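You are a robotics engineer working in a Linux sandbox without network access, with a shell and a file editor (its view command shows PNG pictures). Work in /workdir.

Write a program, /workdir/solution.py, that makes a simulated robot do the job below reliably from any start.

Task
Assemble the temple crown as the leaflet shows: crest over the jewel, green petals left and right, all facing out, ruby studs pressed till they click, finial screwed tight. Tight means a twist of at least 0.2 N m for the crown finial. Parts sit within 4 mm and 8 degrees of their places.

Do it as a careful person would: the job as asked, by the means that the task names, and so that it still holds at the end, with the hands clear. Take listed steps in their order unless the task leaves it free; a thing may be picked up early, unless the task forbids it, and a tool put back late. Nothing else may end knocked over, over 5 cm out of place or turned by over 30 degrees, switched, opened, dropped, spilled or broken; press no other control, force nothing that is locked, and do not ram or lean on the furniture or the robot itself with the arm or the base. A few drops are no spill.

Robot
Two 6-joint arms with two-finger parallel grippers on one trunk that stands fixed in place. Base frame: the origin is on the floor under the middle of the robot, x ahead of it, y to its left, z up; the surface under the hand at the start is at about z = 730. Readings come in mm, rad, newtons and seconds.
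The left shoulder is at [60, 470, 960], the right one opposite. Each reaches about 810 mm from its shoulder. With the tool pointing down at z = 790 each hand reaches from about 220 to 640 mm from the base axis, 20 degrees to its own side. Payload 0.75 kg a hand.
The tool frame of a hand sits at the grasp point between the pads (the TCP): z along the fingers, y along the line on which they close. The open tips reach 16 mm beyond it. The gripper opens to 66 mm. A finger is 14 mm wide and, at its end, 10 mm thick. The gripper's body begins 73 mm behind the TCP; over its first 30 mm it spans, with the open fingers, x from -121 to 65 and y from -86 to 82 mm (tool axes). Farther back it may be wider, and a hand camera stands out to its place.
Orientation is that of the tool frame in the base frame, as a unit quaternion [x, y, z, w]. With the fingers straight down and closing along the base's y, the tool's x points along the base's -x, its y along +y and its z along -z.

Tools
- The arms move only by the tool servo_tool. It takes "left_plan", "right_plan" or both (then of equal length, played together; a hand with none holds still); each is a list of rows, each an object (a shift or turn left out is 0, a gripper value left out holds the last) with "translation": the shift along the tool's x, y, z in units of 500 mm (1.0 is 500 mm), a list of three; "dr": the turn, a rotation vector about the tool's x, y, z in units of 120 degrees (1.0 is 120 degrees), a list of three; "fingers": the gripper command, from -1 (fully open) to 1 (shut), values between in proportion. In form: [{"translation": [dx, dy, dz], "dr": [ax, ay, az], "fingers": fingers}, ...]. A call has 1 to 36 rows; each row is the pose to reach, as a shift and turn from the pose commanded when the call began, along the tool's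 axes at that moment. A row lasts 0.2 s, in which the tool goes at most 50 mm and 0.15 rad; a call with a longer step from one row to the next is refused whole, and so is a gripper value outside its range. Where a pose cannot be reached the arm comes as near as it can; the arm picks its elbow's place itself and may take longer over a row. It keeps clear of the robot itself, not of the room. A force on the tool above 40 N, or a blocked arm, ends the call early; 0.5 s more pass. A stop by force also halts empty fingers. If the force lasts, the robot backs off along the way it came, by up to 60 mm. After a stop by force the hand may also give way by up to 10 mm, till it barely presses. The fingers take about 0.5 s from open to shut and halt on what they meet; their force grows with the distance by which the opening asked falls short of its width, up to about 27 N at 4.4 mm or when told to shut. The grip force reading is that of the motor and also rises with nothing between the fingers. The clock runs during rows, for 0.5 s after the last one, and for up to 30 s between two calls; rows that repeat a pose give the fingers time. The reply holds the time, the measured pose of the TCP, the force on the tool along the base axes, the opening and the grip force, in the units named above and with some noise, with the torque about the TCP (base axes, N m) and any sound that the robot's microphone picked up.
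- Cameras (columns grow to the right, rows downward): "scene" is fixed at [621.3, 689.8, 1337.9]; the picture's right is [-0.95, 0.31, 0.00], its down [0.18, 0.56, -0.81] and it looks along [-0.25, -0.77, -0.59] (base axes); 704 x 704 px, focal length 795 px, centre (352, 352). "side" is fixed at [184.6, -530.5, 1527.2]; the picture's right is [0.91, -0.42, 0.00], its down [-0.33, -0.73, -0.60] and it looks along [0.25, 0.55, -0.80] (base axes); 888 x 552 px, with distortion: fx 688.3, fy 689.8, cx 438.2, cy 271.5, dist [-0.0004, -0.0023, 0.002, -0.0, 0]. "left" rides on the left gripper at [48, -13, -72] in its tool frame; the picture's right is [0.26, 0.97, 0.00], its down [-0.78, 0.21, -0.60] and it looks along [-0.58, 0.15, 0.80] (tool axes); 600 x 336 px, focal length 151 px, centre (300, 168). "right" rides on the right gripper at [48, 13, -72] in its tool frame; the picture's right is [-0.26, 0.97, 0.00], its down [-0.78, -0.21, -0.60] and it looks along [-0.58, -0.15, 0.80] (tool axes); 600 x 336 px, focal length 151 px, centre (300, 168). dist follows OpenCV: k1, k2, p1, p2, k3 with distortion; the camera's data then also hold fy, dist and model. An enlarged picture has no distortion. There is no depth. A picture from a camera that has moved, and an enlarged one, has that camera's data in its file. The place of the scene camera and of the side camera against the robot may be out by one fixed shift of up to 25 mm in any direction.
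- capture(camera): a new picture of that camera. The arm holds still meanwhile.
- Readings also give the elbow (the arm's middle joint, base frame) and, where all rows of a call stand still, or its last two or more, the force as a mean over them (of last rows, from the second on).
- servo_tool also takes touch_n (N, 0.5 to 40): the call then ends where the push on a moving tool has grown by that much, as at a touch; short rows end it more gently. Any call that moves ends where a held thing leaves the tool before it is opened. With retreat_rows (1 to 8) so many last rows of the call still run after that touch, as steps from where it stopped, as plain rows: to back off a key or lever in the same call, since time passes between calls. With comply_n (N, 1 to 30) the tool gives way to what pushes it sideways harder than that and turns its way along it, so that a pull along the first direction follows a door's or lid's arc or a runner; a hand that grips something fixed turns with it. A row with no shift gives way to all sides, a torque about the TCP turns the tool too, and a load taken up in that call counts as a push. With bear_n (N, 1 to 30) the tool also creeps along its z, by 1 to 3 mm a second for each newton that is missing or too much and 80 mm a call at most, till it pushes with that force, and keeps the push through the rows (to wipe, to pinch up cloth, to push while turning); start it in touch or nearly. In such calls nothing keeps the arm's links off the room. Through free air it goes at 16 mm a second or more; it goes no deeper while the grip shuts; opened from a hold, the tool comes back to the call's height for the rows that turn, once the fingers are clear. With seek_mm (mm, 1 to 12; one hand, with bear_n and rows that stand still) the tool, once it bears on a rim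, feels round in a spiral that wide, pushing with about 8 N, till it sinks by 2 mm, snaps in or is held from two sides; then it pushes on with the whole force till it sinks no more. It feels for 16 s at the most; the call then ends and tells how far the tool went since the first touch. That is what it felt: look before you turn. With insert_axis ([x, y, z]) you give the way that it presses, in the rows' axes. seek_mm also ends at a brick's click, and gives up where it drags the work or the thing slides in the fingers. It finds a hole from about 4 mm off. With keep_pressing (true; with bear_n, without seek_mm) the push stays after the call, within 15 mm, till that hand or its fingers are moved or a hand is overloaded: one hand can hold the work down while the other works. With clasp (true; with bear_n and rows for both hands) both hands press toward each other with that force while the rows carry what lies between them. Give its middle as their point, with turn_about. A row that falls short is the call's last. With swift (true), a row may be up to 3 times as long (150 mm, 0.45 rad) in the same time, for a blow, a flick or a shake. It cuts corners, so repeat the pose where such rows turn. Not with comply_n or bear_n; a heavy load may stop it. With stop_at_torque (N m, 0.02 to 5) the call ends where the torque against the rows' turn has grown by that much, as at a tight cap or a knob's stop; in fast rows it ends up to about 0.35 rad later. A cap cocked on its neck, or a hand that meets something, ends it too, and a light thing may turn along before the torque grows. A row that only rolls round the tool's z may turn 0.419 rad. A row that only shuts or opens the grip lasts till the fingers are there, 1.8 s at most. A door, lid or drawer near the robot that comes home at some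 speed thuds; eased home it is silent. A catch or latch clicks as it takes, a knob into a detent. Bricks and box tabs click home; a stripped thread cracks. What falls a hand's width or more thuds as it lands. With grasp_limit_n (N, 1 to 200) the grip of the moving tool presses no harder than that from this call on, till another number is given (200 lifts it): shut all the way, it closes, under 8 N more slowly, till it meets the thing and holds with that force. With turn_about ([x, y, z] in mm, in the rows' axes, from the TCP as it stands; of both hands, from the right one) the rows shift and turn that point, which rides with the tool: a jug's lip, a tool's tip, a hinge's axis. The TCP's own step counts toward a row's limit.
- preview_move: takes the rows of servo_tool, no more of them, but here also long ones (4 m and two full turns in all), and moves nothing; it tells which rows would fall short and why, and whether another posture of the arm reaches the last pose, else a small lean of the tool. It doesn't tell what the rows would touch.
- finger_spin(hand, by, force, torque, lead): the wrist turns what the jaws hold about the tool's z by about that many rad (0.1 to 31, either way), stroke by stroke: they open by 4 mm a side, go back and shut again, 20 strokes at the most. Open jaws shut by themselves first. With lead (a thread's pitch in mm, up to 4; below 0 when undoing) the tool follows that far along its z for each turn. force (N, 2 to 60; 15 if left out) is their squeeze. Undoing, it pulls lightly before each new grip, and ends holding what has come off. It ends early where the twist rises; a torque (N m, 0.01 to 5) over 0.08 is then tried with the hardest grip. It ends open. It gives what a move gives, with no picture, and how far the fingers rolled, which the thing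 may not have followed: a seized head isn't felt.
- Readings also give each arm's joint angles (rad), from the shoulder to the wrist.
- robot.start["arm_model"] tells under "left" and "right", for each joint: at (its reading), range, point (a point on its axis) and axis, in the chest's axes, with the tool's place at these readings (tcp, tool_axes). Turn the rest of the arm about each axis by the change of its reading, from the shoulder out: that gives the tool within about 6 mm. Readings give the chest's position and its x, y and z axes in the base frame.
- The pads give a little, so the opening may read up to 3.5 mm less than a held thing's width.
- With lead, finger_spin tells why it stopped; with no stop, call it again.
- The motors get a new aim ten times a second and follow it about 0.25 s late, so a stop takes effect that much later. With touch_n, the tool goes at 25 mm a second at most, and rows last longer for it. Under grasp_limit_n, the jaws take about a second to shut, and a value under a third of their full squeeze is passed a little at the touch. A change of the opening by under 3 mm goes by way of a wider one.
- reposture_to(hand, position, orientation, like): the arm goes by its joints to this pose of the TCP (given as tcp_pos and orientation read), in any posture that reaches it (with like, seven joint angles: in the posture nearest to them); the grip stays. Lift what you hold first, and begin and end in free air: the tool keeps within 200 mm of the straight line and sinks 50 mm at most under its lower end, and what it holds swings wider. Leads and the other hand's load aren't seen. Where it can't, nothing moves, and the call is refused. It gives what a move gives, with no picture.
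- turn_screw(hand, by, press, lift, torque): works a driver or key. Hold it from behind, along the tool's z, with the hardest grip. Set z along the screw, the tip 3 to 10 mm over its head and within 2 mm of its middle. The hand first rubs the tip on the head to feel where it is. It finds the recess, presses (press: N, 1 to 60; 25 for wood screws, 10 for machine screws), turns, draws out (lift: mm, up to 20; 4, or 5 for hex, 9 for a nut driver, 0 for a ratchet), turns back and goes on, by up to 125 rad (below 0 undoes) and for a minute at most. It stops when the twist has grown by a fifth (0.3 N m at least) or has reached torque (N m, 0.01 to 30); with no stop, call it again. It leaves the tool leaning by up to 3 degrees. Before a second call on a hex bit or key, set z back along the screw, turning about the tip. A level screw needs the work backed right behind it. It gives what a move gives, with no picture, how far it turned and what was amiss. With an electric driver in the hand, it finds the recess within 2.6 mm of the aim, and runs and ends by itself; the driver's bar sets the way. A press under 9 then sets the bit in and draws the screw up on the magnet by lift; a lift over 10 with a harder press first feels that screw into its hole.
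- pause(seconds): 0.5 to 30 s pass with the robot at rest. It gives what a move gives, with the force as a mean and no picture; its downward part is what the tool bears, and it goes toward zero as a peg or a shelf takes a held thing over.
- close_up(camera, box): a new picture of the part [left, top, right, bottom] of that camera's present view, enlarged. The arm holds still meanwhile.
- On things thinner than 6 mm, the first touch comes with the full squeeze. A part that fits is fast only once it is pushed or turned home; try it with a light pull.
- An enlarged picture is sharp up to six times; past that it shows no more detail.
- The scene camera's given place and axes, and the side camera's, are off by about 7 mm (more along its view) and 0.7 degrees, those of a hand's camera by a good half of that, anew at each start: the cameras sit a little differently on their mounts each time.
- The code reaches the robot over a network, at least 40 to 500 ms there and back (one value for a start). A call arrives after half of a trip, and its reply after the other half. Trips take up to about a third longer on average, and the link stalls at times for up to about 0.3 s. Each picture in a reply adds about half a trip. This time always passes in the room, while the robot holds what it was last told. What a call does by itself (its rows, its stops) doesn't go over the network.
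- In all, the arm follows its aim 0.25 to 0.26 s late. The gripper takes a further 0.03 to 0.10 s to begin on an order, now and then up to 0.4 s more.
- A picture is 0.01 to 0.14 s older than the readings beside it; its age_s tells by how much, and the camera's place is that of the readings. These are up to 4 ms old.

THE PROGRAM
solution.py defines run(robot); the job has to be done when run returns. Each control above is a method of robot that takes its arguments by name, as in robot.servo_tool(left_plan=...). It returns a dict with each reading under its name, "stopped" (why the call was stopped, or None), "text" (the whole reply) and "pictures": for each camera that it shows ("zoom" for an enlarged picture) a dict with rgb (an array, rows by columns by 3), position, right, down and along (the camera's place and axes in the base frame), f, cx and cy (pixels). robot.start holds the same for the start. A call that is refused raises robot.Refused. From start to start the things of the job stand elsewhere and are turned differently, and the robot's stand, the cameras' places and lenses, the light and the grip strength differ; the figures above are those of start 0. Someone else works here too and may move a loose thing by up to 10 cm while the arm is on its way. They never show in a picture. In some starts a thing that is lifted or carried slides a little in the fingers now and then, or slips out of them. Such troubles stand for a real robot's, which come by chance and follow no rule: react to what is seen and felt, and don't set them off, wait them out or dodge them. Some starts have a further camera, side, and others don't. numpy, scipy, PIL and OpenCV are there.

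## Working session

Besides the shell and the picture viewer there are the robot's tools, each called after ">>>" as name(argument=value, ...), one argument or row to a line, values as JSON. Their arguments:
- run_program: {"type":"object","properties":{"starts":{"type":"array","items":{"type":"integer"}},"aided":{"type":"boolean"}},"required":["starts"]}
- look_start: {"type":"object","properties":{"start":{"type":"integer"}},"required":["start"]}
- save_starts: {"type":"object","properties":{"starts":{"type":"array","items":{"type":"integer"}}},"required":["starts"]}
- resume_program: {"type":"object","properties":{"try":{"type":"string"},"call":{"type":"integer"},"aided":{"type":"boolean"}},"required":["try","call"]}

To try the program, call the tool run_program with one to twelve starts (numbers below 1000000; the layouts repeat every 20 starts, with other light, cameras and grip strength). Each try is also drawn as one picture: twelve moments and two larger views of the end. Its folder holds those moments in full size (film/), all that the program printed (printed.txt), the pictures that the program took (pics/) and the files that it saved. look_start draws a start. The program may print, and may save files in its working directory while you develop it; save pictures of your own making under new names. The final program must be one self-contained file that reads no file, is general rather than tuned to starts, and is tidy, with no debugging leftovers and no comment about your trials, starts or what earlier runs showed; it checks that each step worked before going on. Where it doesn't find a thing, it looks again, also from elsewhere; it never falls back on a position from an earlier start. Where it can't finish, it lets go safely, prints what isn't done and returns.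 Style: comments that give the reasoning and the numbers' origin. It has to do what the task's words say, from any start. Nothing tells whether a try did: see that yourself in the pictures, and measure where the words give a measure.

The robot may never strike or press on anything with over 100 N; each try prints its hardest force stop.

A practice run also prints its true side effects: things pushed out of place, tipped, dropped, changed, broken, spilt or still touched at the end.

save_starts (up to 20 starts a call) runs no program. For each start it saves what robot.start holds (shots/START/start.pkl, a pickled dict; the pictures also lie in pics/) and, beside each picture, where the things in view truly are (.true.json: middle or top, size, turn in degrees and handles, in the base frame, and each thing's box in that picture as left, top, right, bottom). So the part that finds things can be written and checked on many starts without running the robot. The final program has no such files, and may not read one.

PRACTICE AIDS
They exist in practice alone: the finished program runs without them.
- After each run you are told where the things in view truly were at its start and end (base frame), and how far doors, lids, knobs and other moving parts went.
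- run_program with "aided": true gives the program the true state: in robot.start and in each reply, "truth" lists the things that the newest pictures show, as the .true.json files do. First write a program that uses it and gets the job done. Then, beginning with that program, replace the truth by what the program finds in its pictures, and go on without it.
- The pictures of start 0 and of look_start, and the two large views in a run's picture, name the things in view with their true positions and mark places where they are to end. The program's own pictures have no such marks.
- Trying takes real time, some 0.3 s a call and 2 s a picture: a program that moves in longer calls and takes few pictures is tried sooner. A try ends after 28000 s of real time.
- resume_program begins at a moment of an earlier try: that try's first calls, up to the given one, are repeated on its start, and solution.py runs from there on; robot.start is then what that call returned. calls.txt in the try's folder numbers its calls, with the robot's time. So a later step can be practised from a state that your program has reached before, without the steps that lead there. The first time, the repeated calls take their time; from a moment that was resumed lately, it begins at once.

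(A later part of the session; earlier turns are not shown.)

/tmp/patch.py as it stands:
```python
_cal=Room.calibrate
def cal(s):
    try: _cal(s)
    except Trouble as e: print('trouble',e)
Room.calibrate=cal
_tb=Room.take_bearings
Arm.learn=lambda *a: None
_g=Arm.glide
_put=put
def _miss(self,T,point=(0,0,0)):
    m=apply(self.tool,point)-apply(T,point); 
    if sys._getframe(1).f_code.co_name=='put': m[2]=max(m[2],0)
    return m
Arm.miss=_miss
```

```bash
cd /workdir && ls && wc -l src/*.py
```

```text
__pycache__
ba.pkl
ba.py
build.sh
dev
e1.py
e2.py
e3.py
ed.py
em.py
em2.py
ex.py
fixed.pkl
grid.py
m1.py
m2.py
mont.py
pics
runs
sc0.npy
shots
solution.py
src
src_ctx6
start0
summ.py
t1.py
t10.py
t11.py
t12.py
t13.py
t14.py
t15.py
t16.py
t17.py
t18.py
t2.py
t20.py
t21.py
t22.py
t23.py
t24.py
t25.py
t26.py
t27.py
t28.py
t29.py
t3.py
t4.py
t5.py
t6.py
t7.py
t8.py
t9.py
v
vis.py
   121 src/a_geom.py
   246 src/b_vision.py
   107 src/c_shape.py
   111 src/d_tray.py
    24 src/e_hand.py
   302 src/f_arm.py
   141 src/g_parts.py
   151 src/h_plan.py
   195 src/i_room.py
   117 src/j_finder.py
   151 src/k_survey.py
   186 src/l_handling.py
   123 src/m_carry.py
   103 src/n_screw.py
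   115 src/o_job.py
  2193 total
```

```bash
cd /workdir && cat build.sh && cat dev/lib.py dev/hooks.py dev/full.py && cat dev/mk.sh dev/patch.py
```

```text
#!/bin/bash
# build.sh [tail file]: concatenates the sources (and a development tail) into solution.py
cd /workdir
python3 - "$@" <<'P'
import sys,glob
parts=[open(f).read().strip('\n') for f in sorted(glob.glob('src/[a-z]_*.py'))+sys.argv[1:]]
open('solution.py','w').write('\n\n\n'.join(parts)+'\n')
P
python3 -m py_compile solution.py
import time, pickle, os, sys, types
np.set_printoptions(precision=1, suppress=True, linewidth=200)
LOG=open('log.txt','w')
class Proxy:
    def __init__(s,robot,n=0): s._r=robot; s.n=n; s.start=robot.start; s.Refused=robot.Refused; s.last=robot.start; s.clock=0
    def __getattr__(s,k):
        f=getattr(s._r,k)
        def g(**a):
            r=f(**a); s.n+=1; s.last=r
            if 'clock' in r: s.clock=r['clock']
            extra=[l for l in r['text'].split('\n') if l and not l.startswith(('clock','left_','right_','chest')) and 'joints allow' not in l and 'stops so far' not in l] if k not in('close_up','capture') else []
            if r.get('stopped') or extra: P('   !!',k,r.get('stopped'),extra)
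            return r
        return g
ROBOT=None
def P(*a): print(f'[{ROBOT.n} {ROBOT.clock:.0f}]' if ROBOT else '',*a,file=LOG,flush=True)
class _P(pickle.Pickler):
    def persistent_id(s,o):
        if isinstance(o,Proxy): return ('robot',)
        if isinstance(o,Kind):
            for k,v in globals().items():
                if v is o and k.isupper(): return ('global',k)
        if isinstance(o,(type,types.FunctionType)) and globals().get(o.__name__) is o: return ('global',o.__name__)
class _U(pickle.Unpickler):
    def persistent_load(s,i): return ROBOT if i[0]=='robot' else globals()[i[1]]
def dump(o,f):
    with open(f,'wb') as h: _P(h).dump(o)
def load(f):
    with open(f,'rb') as h: return _U(h).load()
def checkpoint(o,name=''):
    dump(o,f'ck_{ROBOT.n}.pkl'); P('checkpoint',ROBOT.n,name)
def guarded(f):
    def run(robot):
        import traceback
        try: f(robot)
        except Exception: P('CRASH',traceback.format_exc())
    return run
def begin(robot):
    global ROBOT
    ROBOT=Proxy(robot); return ROBOT
def resumed(run,n):
    ROBOT.n=n; return load(f'/workdir/runs/{run}/ck_{n}.pkl')
def save(v,name): cv2.imwrite(name+'.png',v.rgb[...,::-1]); dump(v,name+'.pkl')
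def truth(name,near=None):
    r=[t for t in ROBOT.last.get('truth',[]) if name in t['name']]
    return [(t['name'],t['centre'],t['yaw'],t['tilt']) for t in r]
def quick_calibrate(A,O,n_views=4):
    sg=-1 if A.side=='right' else 1
    rng=np.random.default_rng(0)
    O.swing([np.array([sg*0.3,-0.3,1.8,0,1.5,0])])
    for n in range(n_views):
        while True:
            tg=np.array([60,-130,20.]) if (sg<0 and n%2) else np.array([30,0,30.])
            d=tg-A.root[:3,3];az=np.arctan2(d[1],d[0])
            R=rz(az+rng.uniform(-50,50)*DEG)@ry(-rng.uniform(0,40)*DEG)@rz(rng.uniform(-130,130)*DEG*min(n,1))@np.diag([-1.,1,-1])
            cam=pose(R=R)@A.lens
            T=pose(tg-cam[:3,2]*rng.uniform(250,330)-cam[:3,3],R)
            q=A.joints_for(T)
            if slack(q)>0.1 and A.tool_at(np.linspace(A.q,q,20))[:,2,3].min()>min(215,A.tool[2,3]-3):break
        A.swing([q])
        v=A.picture()
        k=np.arange(-12,12.1,2)*DEG if n<1 else np.arange(-6,6.1,2)*DEG if n<3 else np.zeros(1)
        cams=np.array([turned(v.T,np.array(w),A.tool[:3,3]) for w in itertools.product(k,k,k)])
        v2,f=search_tray(v,cams,True)
        z=A.picture(tg,2.5); z=z.at(v2.T@inv(v.T)@z.T)
        f=fit_outline([v2,z],lambda e:tray_outline(e,True),np.eye(4),[4,3,2,2],belief(30,10))
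        A.learn(z.at(inv(f.T)@z.T),f.information)
def relook(A,at=None,zoom=1.5,bare=True):
    v=A.picture(at,zoom); v2,f=fit_tray(v,[5,3,2,2],bare,belief(5,2)); g=gap(A.tool,v2.T@inv(A.lens)); A.learn(v2,f.information); P('relook',f.hits,round(f.share,2),g[:3],g[3:]/DEG); return v2
def state(A,t,T=None):
    P(t,'tcp',A.tool[:3,3],'miss',A.miss(T) if T is not None else '','w',A.width,'grip',A.read('finger_force'),'F',A.read('wrist_force'),'M',A.read('moment'))
def setup(robot):
    fixed,fit=find_tray(View(robot.start['pictures']['scene']))
    tray=fixed.told@inv(fixed.T)
    tray=pose([tray[0,3],tray[1,3],745])
    arms={s:Arm(robot,s,tray) for s in ('left','right')}
    quick_calibrate(arms['left'],arms['right'],5); quick_calibrate(arms['right'],arms['left'],5)
    return fixed,arms['left'],arms['right']
def fixed_zoom(fixed,at,zoom=6,cam='scene'):
    half=fixed.size/zoom/2; m=np.clip(fixed.project(at),half,fixed.size-half)
    return View(ROBOT.close_up(camera=cam,box=np.r_[m-half,m+half].tolist())['pictures']['zoom'],fixed.T)
def leaf_grasp(side,lean,h):
    R=leaning(side*np.pi/2,lean*DEG)
    return pose(h*Z-R[:,2]*13,R)
def wrap_log(cls,name,after):
    f=getattr(cls,name)
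    def g(s,*a,**k):
        ctx=after(s,a,None,True); r=f(s,*a,**k); after(s,a,r,ctx); return r
    setattr(cls,name,g)
def _seek(s,a,r,ctx):
    if ctx is True: return a[0][0].T.copy()
    g=gap(ctx,r.T); P('  fit',a[0][0].kind.name,len(a[1]),'v',r.hits,round(r.share,2),g[:3],g[3:]/DEG)
wrap_log(Finder,'seek',_seek)
def _settle(s,a,r,ctx):
    pt=a[3] if len(a)>3 else TIP
    if ctx is True: return (ROBOT.n,s.miss(a[0],pt))
    if a[2]<2: P('  descend',ctx[1],'->',s.miss(a[0],pt),'in',ROBOT.n-ctx[0],'turn',gap(a[0],s.tool)[3:]/DEG)
wrap_log(Arm,'descend',_settle)
def _sink(s,a,r,ctx):
    if ctx is True: return ROBOT.n
    P('  sink to',a[3],r,a[0].miss(a[1],a[2]),'in',ROBOT.n-ctx,'F',a[0].read('wrist_force'))
wrap_log(Handler,'sink',_sink)
def _grip(s,a,r,ctx):
    if ctx is True: return s.tool
    P('  grip',a[0],'w',s.width,'f',s.read('finger_force'),'moved',gap(ctx,s.tool)[:3])
wrap_log(Arm,'grip',_grip)
def note(s,views,thing):
    dump(([slim(v) for v in views],[(t.kind.name,t.T) for t in [thing]+s.crown()]),f'p{ROBOT.n:04d}_{thing.kind.name.replace(" ","")}.pkl')
Finder.note=note
def noted_verdict(s,t,f,views):
    P('  verdict',t.kind.name,f.hits,round(f.share,2))
    if views: s.note(views,t)
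Finder.noted_verdict=noted_verdict
def mark_twist(s,w,A,tip): P('  ',w,'q6 %.3f'%A.q[5],'tip',apply(A.tool,tip)-s.base.T[:3,3]-164*Z,'w',A.width,'F',A.read('wrist_force'),'M',A.read('moment'))
Finder.mark_twist=mark_twist
def step_done(s,kind):
    t=list(s.mounted.values())[-1]; o=getattr(s,'o',None)
    tr=[(x['centre'],x['yaw'],x['tilt']) for x in ROBOT.last.get('truth',[]) if kind.name in x['name'] and norm(x['centre']-o-t.middle)<20] if o is not None else ''
    P('DONE',kind.name,'truth',tr,'model',t.middle+(0 if o is None else o),'base',s.base.T[:2,3],round(rotvec(s.base.T[:3,:3])[2]/DEG,1),'cpu',round(time.process_time())); checkpoint(s)
Finder.step_done=step_done
_print=print
def print(*a,**k):
    if 'file' not in k: P('PRINT',*a)
    _print(*a,**k)
def mark(s,what,arm,seat,tip,x): P('  ',what,x,arm.miss(seat,tip),'F',arm.read('wrist_force'),'w',arm.width)
Finder.mark=mark
def chosen(s,b):
    t,A,g=b[1],b[2],b[3]; G=t.kind.grips[g]; e=b[5]
    P('==',t.kind.name,t.T[:3,3],'->',e.T[:3,3] if isinstance(e,Place) else ('offer',e,A.tool_at(e)[:3,3]),A.side[0].upper(),round(b[0],1),'lean',round(np.arctan2(-G[2,0],-G[2,2])/DEG))
Finder.chosen=chosen
TRACE=[]
_send=Arm.send
def send(s,aims,**o):
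    q0=s.q.copy(); a0=s.aim.copy(); r=_send(s,aims,**o)
    TRACE.append(dict(n=ROBOT.n,t=ROBOT.clock,side=s.side,a0=a0,q0=q0,aims=np.array(aims),q=s.q.copy(),goal=s.goal.copy(),F=np.array(s.read('wrist_force')),M=np.array(s.read('moment')),w=s.width,ok=r,by=[sys._getframe(k).f_code.co_name for k in (1,2,3)]))
    with open('trace.pkl','ab') as h: pickle.dump(TRACE.pop(),h)
    return r
Arm.send=send
def slim(v):
    v=copy.copy(v); v.solids=[(o.kind.name if isinstance(o,Thing) else getattr(o,'side',o),SHAPEID.get(id(sh)),T) for o,sh,T in v.solids]; return v
SHAPES=[FINGERS[1],FINGERS[-1],HAND_BODY,LINK]+RACK_SHAPES+[k.shape for k in (BASE,RED_PETAL,GREEN_PETAL,CREST,HALO,WIDE_TIER,ROUND_TIER,RING,SMALL_TIER,STUD,FINIAL)]+[SLAB]
SHAPEID={id(s):i for i,s in enumerate(SHAPES)}
def note_found(s,views,spot,found):
    dump(([slim(v) for v in views],spot,[(t.kind.name,t.T) for t in s.things if not t.lost],[(t.kind.name,f.T,f.hits,f.share) for f,t in found]),f'id{ROBOT.n:04d}.pkl')
    P('identify',spot,len(views),' '.join(f'{t.kind.name.split()[0]}{"^" if f.T[2,2]>0.5 else "v"}:{f.hits}/{f.share:.2f}' for f,t in sorted(found,key=lambda p:-p[0].share)[:4]))
Finder.note_found=note_found
def note_overview(s,v,depth):
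    if not hasattr(v,'noted'): v.noted=1; dump(slim(v),f'ov{ROBOT.n:04d}.pkl')
Finder.note_overview=note_overview
_run=run; _init=Job.__init__
def init(s,robot):
    _init(s,robot); tr={t['name']:t for t in robot.start.get('truth',[])}
    if 'gold crest' in tr: s.o=np.array(tr['gold crest']['centre'])-[100,-160,46]
Job.__init__=init
@guarded
def run(robot): _run(begin(robot))
#!/bin/bash
# mk.sh START... : mock runs, two at a time
cd /workdir
for s in "$@"; do ( python3 dev/mock.py $s "exec(open('/workdir/dev/patch.py').read())" > /tmp/mock$s.out 2>&1 ) & 
  while [ $(jobs -r | wc -l) -ge 2 ]; do sleep 1; done; done; wait
for s in "$@"; do echo "-- $s"; tail -3 /tmp/mock$s.out; grep -E "PRINT|CRASH|Error|Trouble|TROUBLE|line " /tmp/m_start$s/log.txt | cut -c1-200; done
_cal=Room.calibrate
def cal(s):
    try: _cal(s)
    except Trouble as e: print('trouble',e)
Room.calibrate=cal
Arm.learn=lambda *a: None
Finder.note=lambda *a: None
_m=Finder.seek
def meas(s,things,*a,**k):
    f=_m(s,things,*a,**k); f.T=things[0].T; f.share=0.9; return f
Finder.seek=meas
_v=verdict
def verdict(*a,**k):
    f=_v(*a,**k); f.share=0.9; f.sought=100; return f
_g=Arm.grip
def grp(s,o,**k):
    r=_g(s,o,**k)
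    if o==0: s.reply[s.side+'_gripper_width']=ROBOT._r.held[s.side]=ROBOT._r.r[s.side+'_gripper_width']=sys._getframe(1).f_locals.get('width',3)
    return r
Arm.grip=grp
_paint=paint
def paint(kind,T,views):
    _paint(kind,T,views)
    if T[0,0]>0.9: return 'green' if norm(T[:2,3]-[-50,-220])<1 or norm(T[:2,3]-[20,-290])<1 else 'red'
def survey(s):
    tr={t['name']:t for t in ROBOT.start['truth']}
    for t in s.missing():
        x=tr.get(t.kind.name)
        if x is None: t.place=Place(None,pose([200,150,0]))
        else:
            R=rz((x['yaw']+30)*DEG)@rx(np.pi*(x['tilt']>150)); t.place=Place(None,pose(np.array(x['centre'])-s.o-R@t.shape.middle,R))
        t.lost=False
Surveyor.survey=survey
Arm.push=property(lambda s: 7.0 if 'put' in [sys._getframe(1).f_code.co_name] else 0.0)
_tw=[0]
def twist(arm): _tw[0]+=1; return 0.6*(_tw[0]>20)
_sn=[0]
def snapped(x): _sn[0]+=1; return _sn[0]>5
```

```bash
cd /workdir && cat src/a_geom.py src/b_vision.py
```

```text
"""Assembles the temple crown in the order of its leaflet.

All work is done in the tray frame: its origin is on the mat under the spindle, x points from the
jewel to the halo slot, z up; lengths are in mm.  The readings of the arms are off by degrees, so
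each arm first calibrates itself by looking at the tray, whose measures are known.
"""
import copy
import itertools
import re

import cv2
import numpy as np
from scipy.optimize import least_squares
from scipy.sparse.csgraph import dijkstra
from scipy.spatial import ConvexHull
from scipy.spatial.transform import Rotation

X, Y, Z = np.eye(3)
DEG = np.pi / 180


class Trouble(Exception):
    """A step didn't come out as it should."""


# ---------------------------------------------------------------------------------------------
# Poses: 4 x 4 matrices
# ---------------------------------------------------------------------------------------------

def unit(v):
    return v / np.maximum(np.linalg.norm(v, axis=-1, keepdims=True), 1e-9)


def norm(v):
    return float(np.linalg.norm(v))


def rot(v):
    return cv2.Rodrigues(np.asarray(v, float))[0]


def rotvec(R):
    return Rotation.from_matrix(R).as_rotvec()


def plane_turn(a, i, j):
    """Rotations by the angles a (one or many) that carry axis i toward axis j."""
    R = np.zeros(np.shape(a) + (3, 3)) + np.eye(3)
    R[..., i, i] = R[..., j, j] = np.cos(a)
    R[..., j, i], R[..., i, j] = np.sin(a), -np.sin(a)
    return R


def rx(a):
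    return plane_turn(a, 1, 2)


def ry(a):
    return plane_turn(a, 2, 0)


def rz(a):
    return plane_turn(a, 0, 1)


def pose(p=(0, 0, 0), R=np.eye(3)):
    T = np.zeros(np.broadcast_shapes(np.shape(p)[:-1], R.shape[:-2]) + (4, 4))
    T[..., :3, :3], T[..., :3, 3], T[..., 3, 3] = R, p, 1
    return T


def small(x):
    """The pose for a shift x[:3] and a rotation vector x[3:6]."""
    return pose(x[:3], rot(x[3:6]))


def inv(T):
    R = np.swapaxes(T[..., :3, :3], -1, -2)
    return pose(-(R @ T[..., :3, 3:])[..., 0], R)


def apply(T, P):
    return np.asarray(P, float) @ T[:3, :3].T + T[:3, 3]


def shifted(T, d):
    return pose(T[..., :3, 3] + d, T[..., :3, :3])


def turned(T, w, about):
    """T after a turn by the rotation vector w about a point."""
    R = rot(w)
    return pose(about + R @ (T[:3, 3] - about), R @ T[:3, :3])


def gap(A, B):
    """Shift and rotation vector that lead from A to B, along the outer axes."""
    turn = B[..., :3, :3] @ np.swapaxes(A[..., :3, :3], -1, -2)
    return np.concatenate([B[..., :3, 3] - A[..., :3, 3], rotvec(turn)], -1)


def between(A, B, t):
    d = gap(A, B) * t
    return pose(A[:3, 3] + d[:3], rot(d[3:]) @ A[:3, :3])


def heading(a):
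    return np.stack([np.cos(a), np.sin(a), np.zeros_like(a)], -1)


def leaning(yaw, lean):
    """Tool axes with the closing line level and the camera toward `yaw`.

    A positive lean moves the wrist toward the camera's side, which brings the camera down."""
    return rz(yaw) @ ry(lean) @ np.diag([1.0, -1, -1])


def wrap(a, period=2 * np.pi):
    return (a + period / 2) % period - period / 2


# ---------------------------------------------------------------------------------------------
# Pictures and the fitting of outlines to them
# ---------------------------------------------------------------------------------------------

class View:
    """A picture with the pose T of its camera (x right, y down, z along the view)."""

    def __init__(self, picture, T=None):
        self.rgb = np.asarray(picture["rgb"])
        self.solids = []  # (owner, shape, pose) of all that may stand in the way of sight
        u, _, vt = np.linalg.svd(np.array([picture[k] for k in ("right", "down", "along")]).T)
        self.told = pose(picture["position"], u @ vt)
        self.T = self.told if T is None else T
        self.f = picture["f"]
        self.c = np.array([picture["cx"], picture["cy"]]) - 0.5  # pixel centres are whole numbers
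        self.size = np.array(self.rgb.shape[1::-1])

    @property
    def eye(self):
        return self.T[:3, 3]

    def at(self, T):
        other = copy.copy(self)
        other.T = T
        return other

    def local(self, P):
        return (np.asarray(P, float) - self.eye) @ self.T[:3, :3]

    def project(self, P):
        d = self.local(P)
        return d[..., :2] / np.maximum(d[..., 2:], 1e-3) * self.f + self.c

    def ray(self, u):
        u = (np.asarray(u, float) - self.c) / self.f
        return np.concatenate([u, np.ones_like(u[..., :1])], -1) @ self.T[:3, :3].T

    def on_level(self, u, z):
        d = self.ray(u)
        return self.eye + d * (z - self.eye[2]) / np.minimum(d[..., 2:], -1e-6)

    def sees(self, P, margin=3):
        u = self.project(P)
        return (self.local(P)[..., 2] > 10) & np.all((u > margin) & (u < self.size - 1 - margin), -1)

    def shows(self, P, but=(), margin=3):
        """Which points are in the picture and not behind anything, the owners `but` left aside."""
        shown = self.sees(P, margin)
        for owner, shape, T in self.solids:
            if owner not in but and shown.any():
                shown[shown] = ~shape.hides(T, self.eye, P[shown])
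        return shown

    def tints(self, P):
        """The log colours at a grid of points."""
        return np.stack(log_colours(sample(self.rgb, self.project(P))), -1)


def sample(image, u):
    u = u.astype(np.float32)
    return cv2.remap(image, u[..., 0], u[..., 1], cv2.INTER_LINEAR, borderMode=cv2.BORDER_REPLICATE)


def log_colours(rgb):
    """log(red / green) and log(blue / green), which shade leaves alone; +8 calms the dark noise."""
    r, g, b = np.moveaxis(np.log(np.asarray(rgb, np.float32) + 8), -1, 0)
    return r - g, b - g


def ramp(v, low, high):
    return np.clip((v - low) / (high - low), 0, 1)


def purple(rgb):
    """1 on the mat (log colours about 0.4 and 0.7), 0 on wood, gold and white."""
    r, b = log_colours(rgb)
    return ramp(np.minimum(b, 2 * r + 0.1), 0.15, 0.4)


# An outline is an array with a row for each point: place (3), direction of the edge (3), outward
# direction (3), and the kind of edge.
ON_MAT, ANY = 0, 1


def rows(P, along, out, kind):
    P = np.asarray(P, float)
    return np.c_[P, np.broadcast_to(along, P.shape), np.broadcast_to(out, P.shape), np.full(len(P), kind)]


def line(a, b, n, out, kind):
    a, b = np.asarray(a, float), np.asarray(b, float)
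    return rows(a + (b - a) * (np.arange(n)[:, None] + 0.5) / n, unit(b - a), out, kind)


def circle(centre, radius, n, kind):
    a = np.arange(n) * 2 * np.pi / n
    out = np.c_[np.cos(a), np.sin(a), 0 * a]
    return rows(centre + radius * out, np.cross(Z, out), out, kind)


def placed(T, E):
    R = T[:3, :3].T
    return np.c_[apply(T, E[:, :3]), E[:, 3:6] @ R, E[:, 6:9] @ R, E[:, 9]]


def edge_normals(view, E):
    u = view.project(E[:, :3])
    t = unit(view.project(E[:, :3] + 0.05 * E[:, 3:6]) - u)
    n = np.c_[t[:, 1], -t[:, 0]]
    outward = ((view.project(E[:, :3] + 0.05 * E[:, 6:9]) - u) * n).sum(1)
    return u, n * np.where(outward < 0, -1, 1)[:, None]


def find_edges(view, E, reach):
    """Searches across each outline point for its edge: pixel, normal, and whether one was found."""
    u, n = edge_normals(view, E)
    s = np.arange(-reach - 3, reach + 3.01, 0.5)
    image = view.rgb.astype(np.float32)
    across = u[:, None] + s[:, None] * n[:, None]
    along = np.c_[-n[:, 1], n[:, 0]][:, None]
    profile = sum(sample(image, across + k * along) for k in (-1, 0, 1)) / 3
    fall = np.zeros_like(profile)
    fall[:, 1:-1] = profile[:, :-2] - profile[:, 2:]
    mat = purple(profile)
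    meets_mat = np.zeros_like(mat)
    meets_mat[:, 4:-4] = mat[:, 8:] * (1 - mat[:, :-8]) * (profile[:, :-8, 0] > profile[:, 8:, 0])
    on_mat = E[:, 9:] == ON_MAT
    strength = np.where(on_mat, fall[..., 1], np.sqrt((fall ** 2).mean(-1)))
    peak = np.zeros_like(strength)
    middle = strength[:, 6:-6]
    peak[:, 6:-6] = np.maximum(middle, 0) * (middle >= strength[:, 5:-7]) * (middle > strength[:, 7:-5])
    peak *= ~on_mat | (meets_mat > 0.4)
    i = (np.sqrt(peak) * np.exp(-0.5 * (s / reach) ** 2)).argmax(1).clip(1, len(s) - 2)
    k = np.arange(len(u))
    a, b, c = (strength[k, i + j] for j in (-1, 0, 1))
    offset = s[i] + 0.5 * np.clip(0.5 * (a - c) / np.minimum(a - 2 * b + c, -1e-6), -0.5, 0.5)
    return u + n * offset[:, None], n, peak[k, i] > 6  # the grain gives steps of up to 6 levels


class Fit:
    """Pose T of a thing, its information (outer axes), and how many outline points agree."""

    def __init__(self, T, information, hits, sought):
        self.T, self.information, self.hits, self.sought = T, information, hits, sought
        self.share = hits / max(sought, 1)


def fit_outline(views, outline, T, reaches, prior, owners=()):
    """Moves the pose T until outline(eye in the thing's frame) lies on the pictures' edges.

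    reaches: how far each round searches, in pixels.  prior: information that holds T where it is.
    owners: the things that the outline belongs to."""
    start, information, hits, sought = T, prior, 0, 0
    for reach in reaches:
        found, sought = [], 0
        for view in views:
            model = outline(apply(inv(T), view.eye))
            E = placed(T, model)
            seen = view.shows(E[:, :3], owners)
            if seen.any():
                u, n, ok = find_edges(view, E[seen], reach)
                found.append((view, model[seen][ok, :3], u[ok], n[ok]))
                sought += seen.sum()
        if sum(len(f[1]) for f in found) < 6:
            return Fit(T, prior, 0, sought)
        for scale in (reach / 2, reach / 3, reach / 4, reach / 4):
            J, r = [], []
            for view, points, u, n in found:
                P = apply(T, points)
                d = view.local(P)
                slope = np.c_[n, -(n * d[:, :2]).sum(1) / d[:, 2]] * view.f / d[:, 2:] @ view.T[:3, :3].T
                J.append(np.c_[slope, np.cross(P - T[:3, 3], slope)])
                r.append(((u - view.project(P)) * n).sum(1))
            J, r = np.vstack(J), np.concatenate(r)
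            weight = 1 / (1 + (r / max(scale, 0.4)) ** 2) / max(scale, 1) ** 2
            information = J.T @ (J * weight[:, None]) + prior
            step = np.linalg.solve(information, J.T @ (r * weight) - prior @ gap(start, T))
            T = pose(T[:3, 3] + step[:3], rot(step[3:]) @ T[:3, :3])
        hits = int((np.abs(r) < max(1.0, reach / 3)).sum())
    return Fit(T, information, hits, sought)


class Edges:
    """The edges in some views of the region about a point, for trying many poses that lie `step` mm apart."""

    def __init__(self, views, at, step, owners=()):
        self.views, self.step, self.owners, self.fields = views, step, owners, []
        for view in views:
            distance = norm(at - view.eye)
            scale = min(1.0, 2 * distance / (step * view.f))  # a step comes to two pixels
            image = cv2.resize(view.rgb, None, fx=scale, fy=scale, interpolation=cv2.INTER_AREA).astype(np.float32)
            gx, gy = (cv2.Sobel(image, -1, i, 1 - i) / 8 for i in (1, 0))
            # Doubling an edge's angle makes it the same whichever side is the lighter one.
            field = np.dstack([(gx * gx - gy * gy).mean(-1), 2 * (gx * gy).mean(-1)])
            field /= (gx * gx + gy * gy).mean(-1, keepdims=True) + 9
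            pixels = (np.dstack(np.mgrid[:len(image), :image.shape[1]][::-1]) + 0.5) / scale - 0.5
            shown = view.shows(view.eye + distance * unit(view.ray(pixels)).reshape(-1, 3), owners, 1 / scale)
            field = np.dstack([cv2.GaussianBlur(field, (0, 0), 0.8), np.ones(image.shape[:2])])
            self.fields.append((scale, (field * shown.reshape(*image.shape[:2], 1)).astype(np.float32)))

    def scores(self, outline, poses):
        """How well the outline runs along edges at each pose: 0 by chance, about 0.5 where it is."""
        total = np.zeros((len(poses), 2))
        for view, (scale, field) in zip(self.views, self.fields):
            eyes = inv(poses)[:, :3] @ np.r_[view.eye, 1]
            # Poses that are seen from nearly the same side share one outline.
            groups = np.unique((unit(eyes) / 0.15).round(), axis=0, return_inverse=True)[1].ravel()
            for these in (np.flatnonzero(groups == group) for group in range(groups.max() + 1)):
                E = outline(eyes[these].mean(0))
                E = E[::len(E) // 90 + 1]
                R, p = np.swapaxes(poses[these, :3, :3], 1, 2), poses[these, None, :3, 3]
                u = view.project(E[:, :3] @ R + p)
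                x, y = np.moveaxis(unit(view.project((E[:, :3] + 0.05 * E[:, 3:6]) @ R + p) - u), -1, 0)
                c, s, shown = np.moveaxis(sample(field, (u + 0.5) * scale - 0.5), -1, 0)
                total[these] += np.c_[((y * y - x * x) * c - 2 * x * y * s).sum(1), shown.sum(1)]
        return total[:, 0] / (total[:, 1] + 20)  # a few points that agree prove little

    def locate(self, outline, poses, prior, tries=2, handicap=0.0):
        """The best fit from the most promising of these poses; prior(T) gives the information for each."""
        scores, fits = self.scores(outline, poses) - handicap, []
        for _ in range(tries):
            T = poses[scores.argmax()]
            fit = fit_outline(self.views, outline, T, (10, 7, 5, 3, 2), prior(T), self.owners)
            fits.append(verdict(self.views, outline, fit.T, self.owners))
            scores[np.linalg.norm(gap(T, poses) * [1, 1, 1, 20, 20, 20], axis=1) < 1.5 * self.step] = -np.inf
        return max(fits, key=lambda fit: fit.hits / (fit.sought + 20))


def verdict(views, outline, T, owners=()):
    """How well the views bear out the pose T.  The cameras disagree by a mm or two, which is several
    pixels, so each view may shift the outline that far."""
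    fits = [fit_outline([view], outline, T, (9, 5, 3, 2), belief(1.5, 1), owners) for view in views]
    return Fit(T, None, sum(fit.hits for fit in fits), sum(fit.sought for fit in fits))


def belief(mm, degrees):
    """Information for a pose that is known to so many mm and degrees (one value or three each)."""
    return np.diag(1 / np.r_[np.ones(3) * mm, np.ones(3) * np.asarray(degrees) * DEG] ** 2)


def belief_for(T, information, frame):
    """Information for the pose T, from one that is given in the axes and about the origin of a frame."""
    back = frame[:3, :3].T
    lever = np.cross(np.eye(3), frame[:3, 3] - T[:3, 3]).T
    M = np.block([[back, back @ lever], [np.zeros((3, 3)), back]])
    return M.T @ information @ M
```

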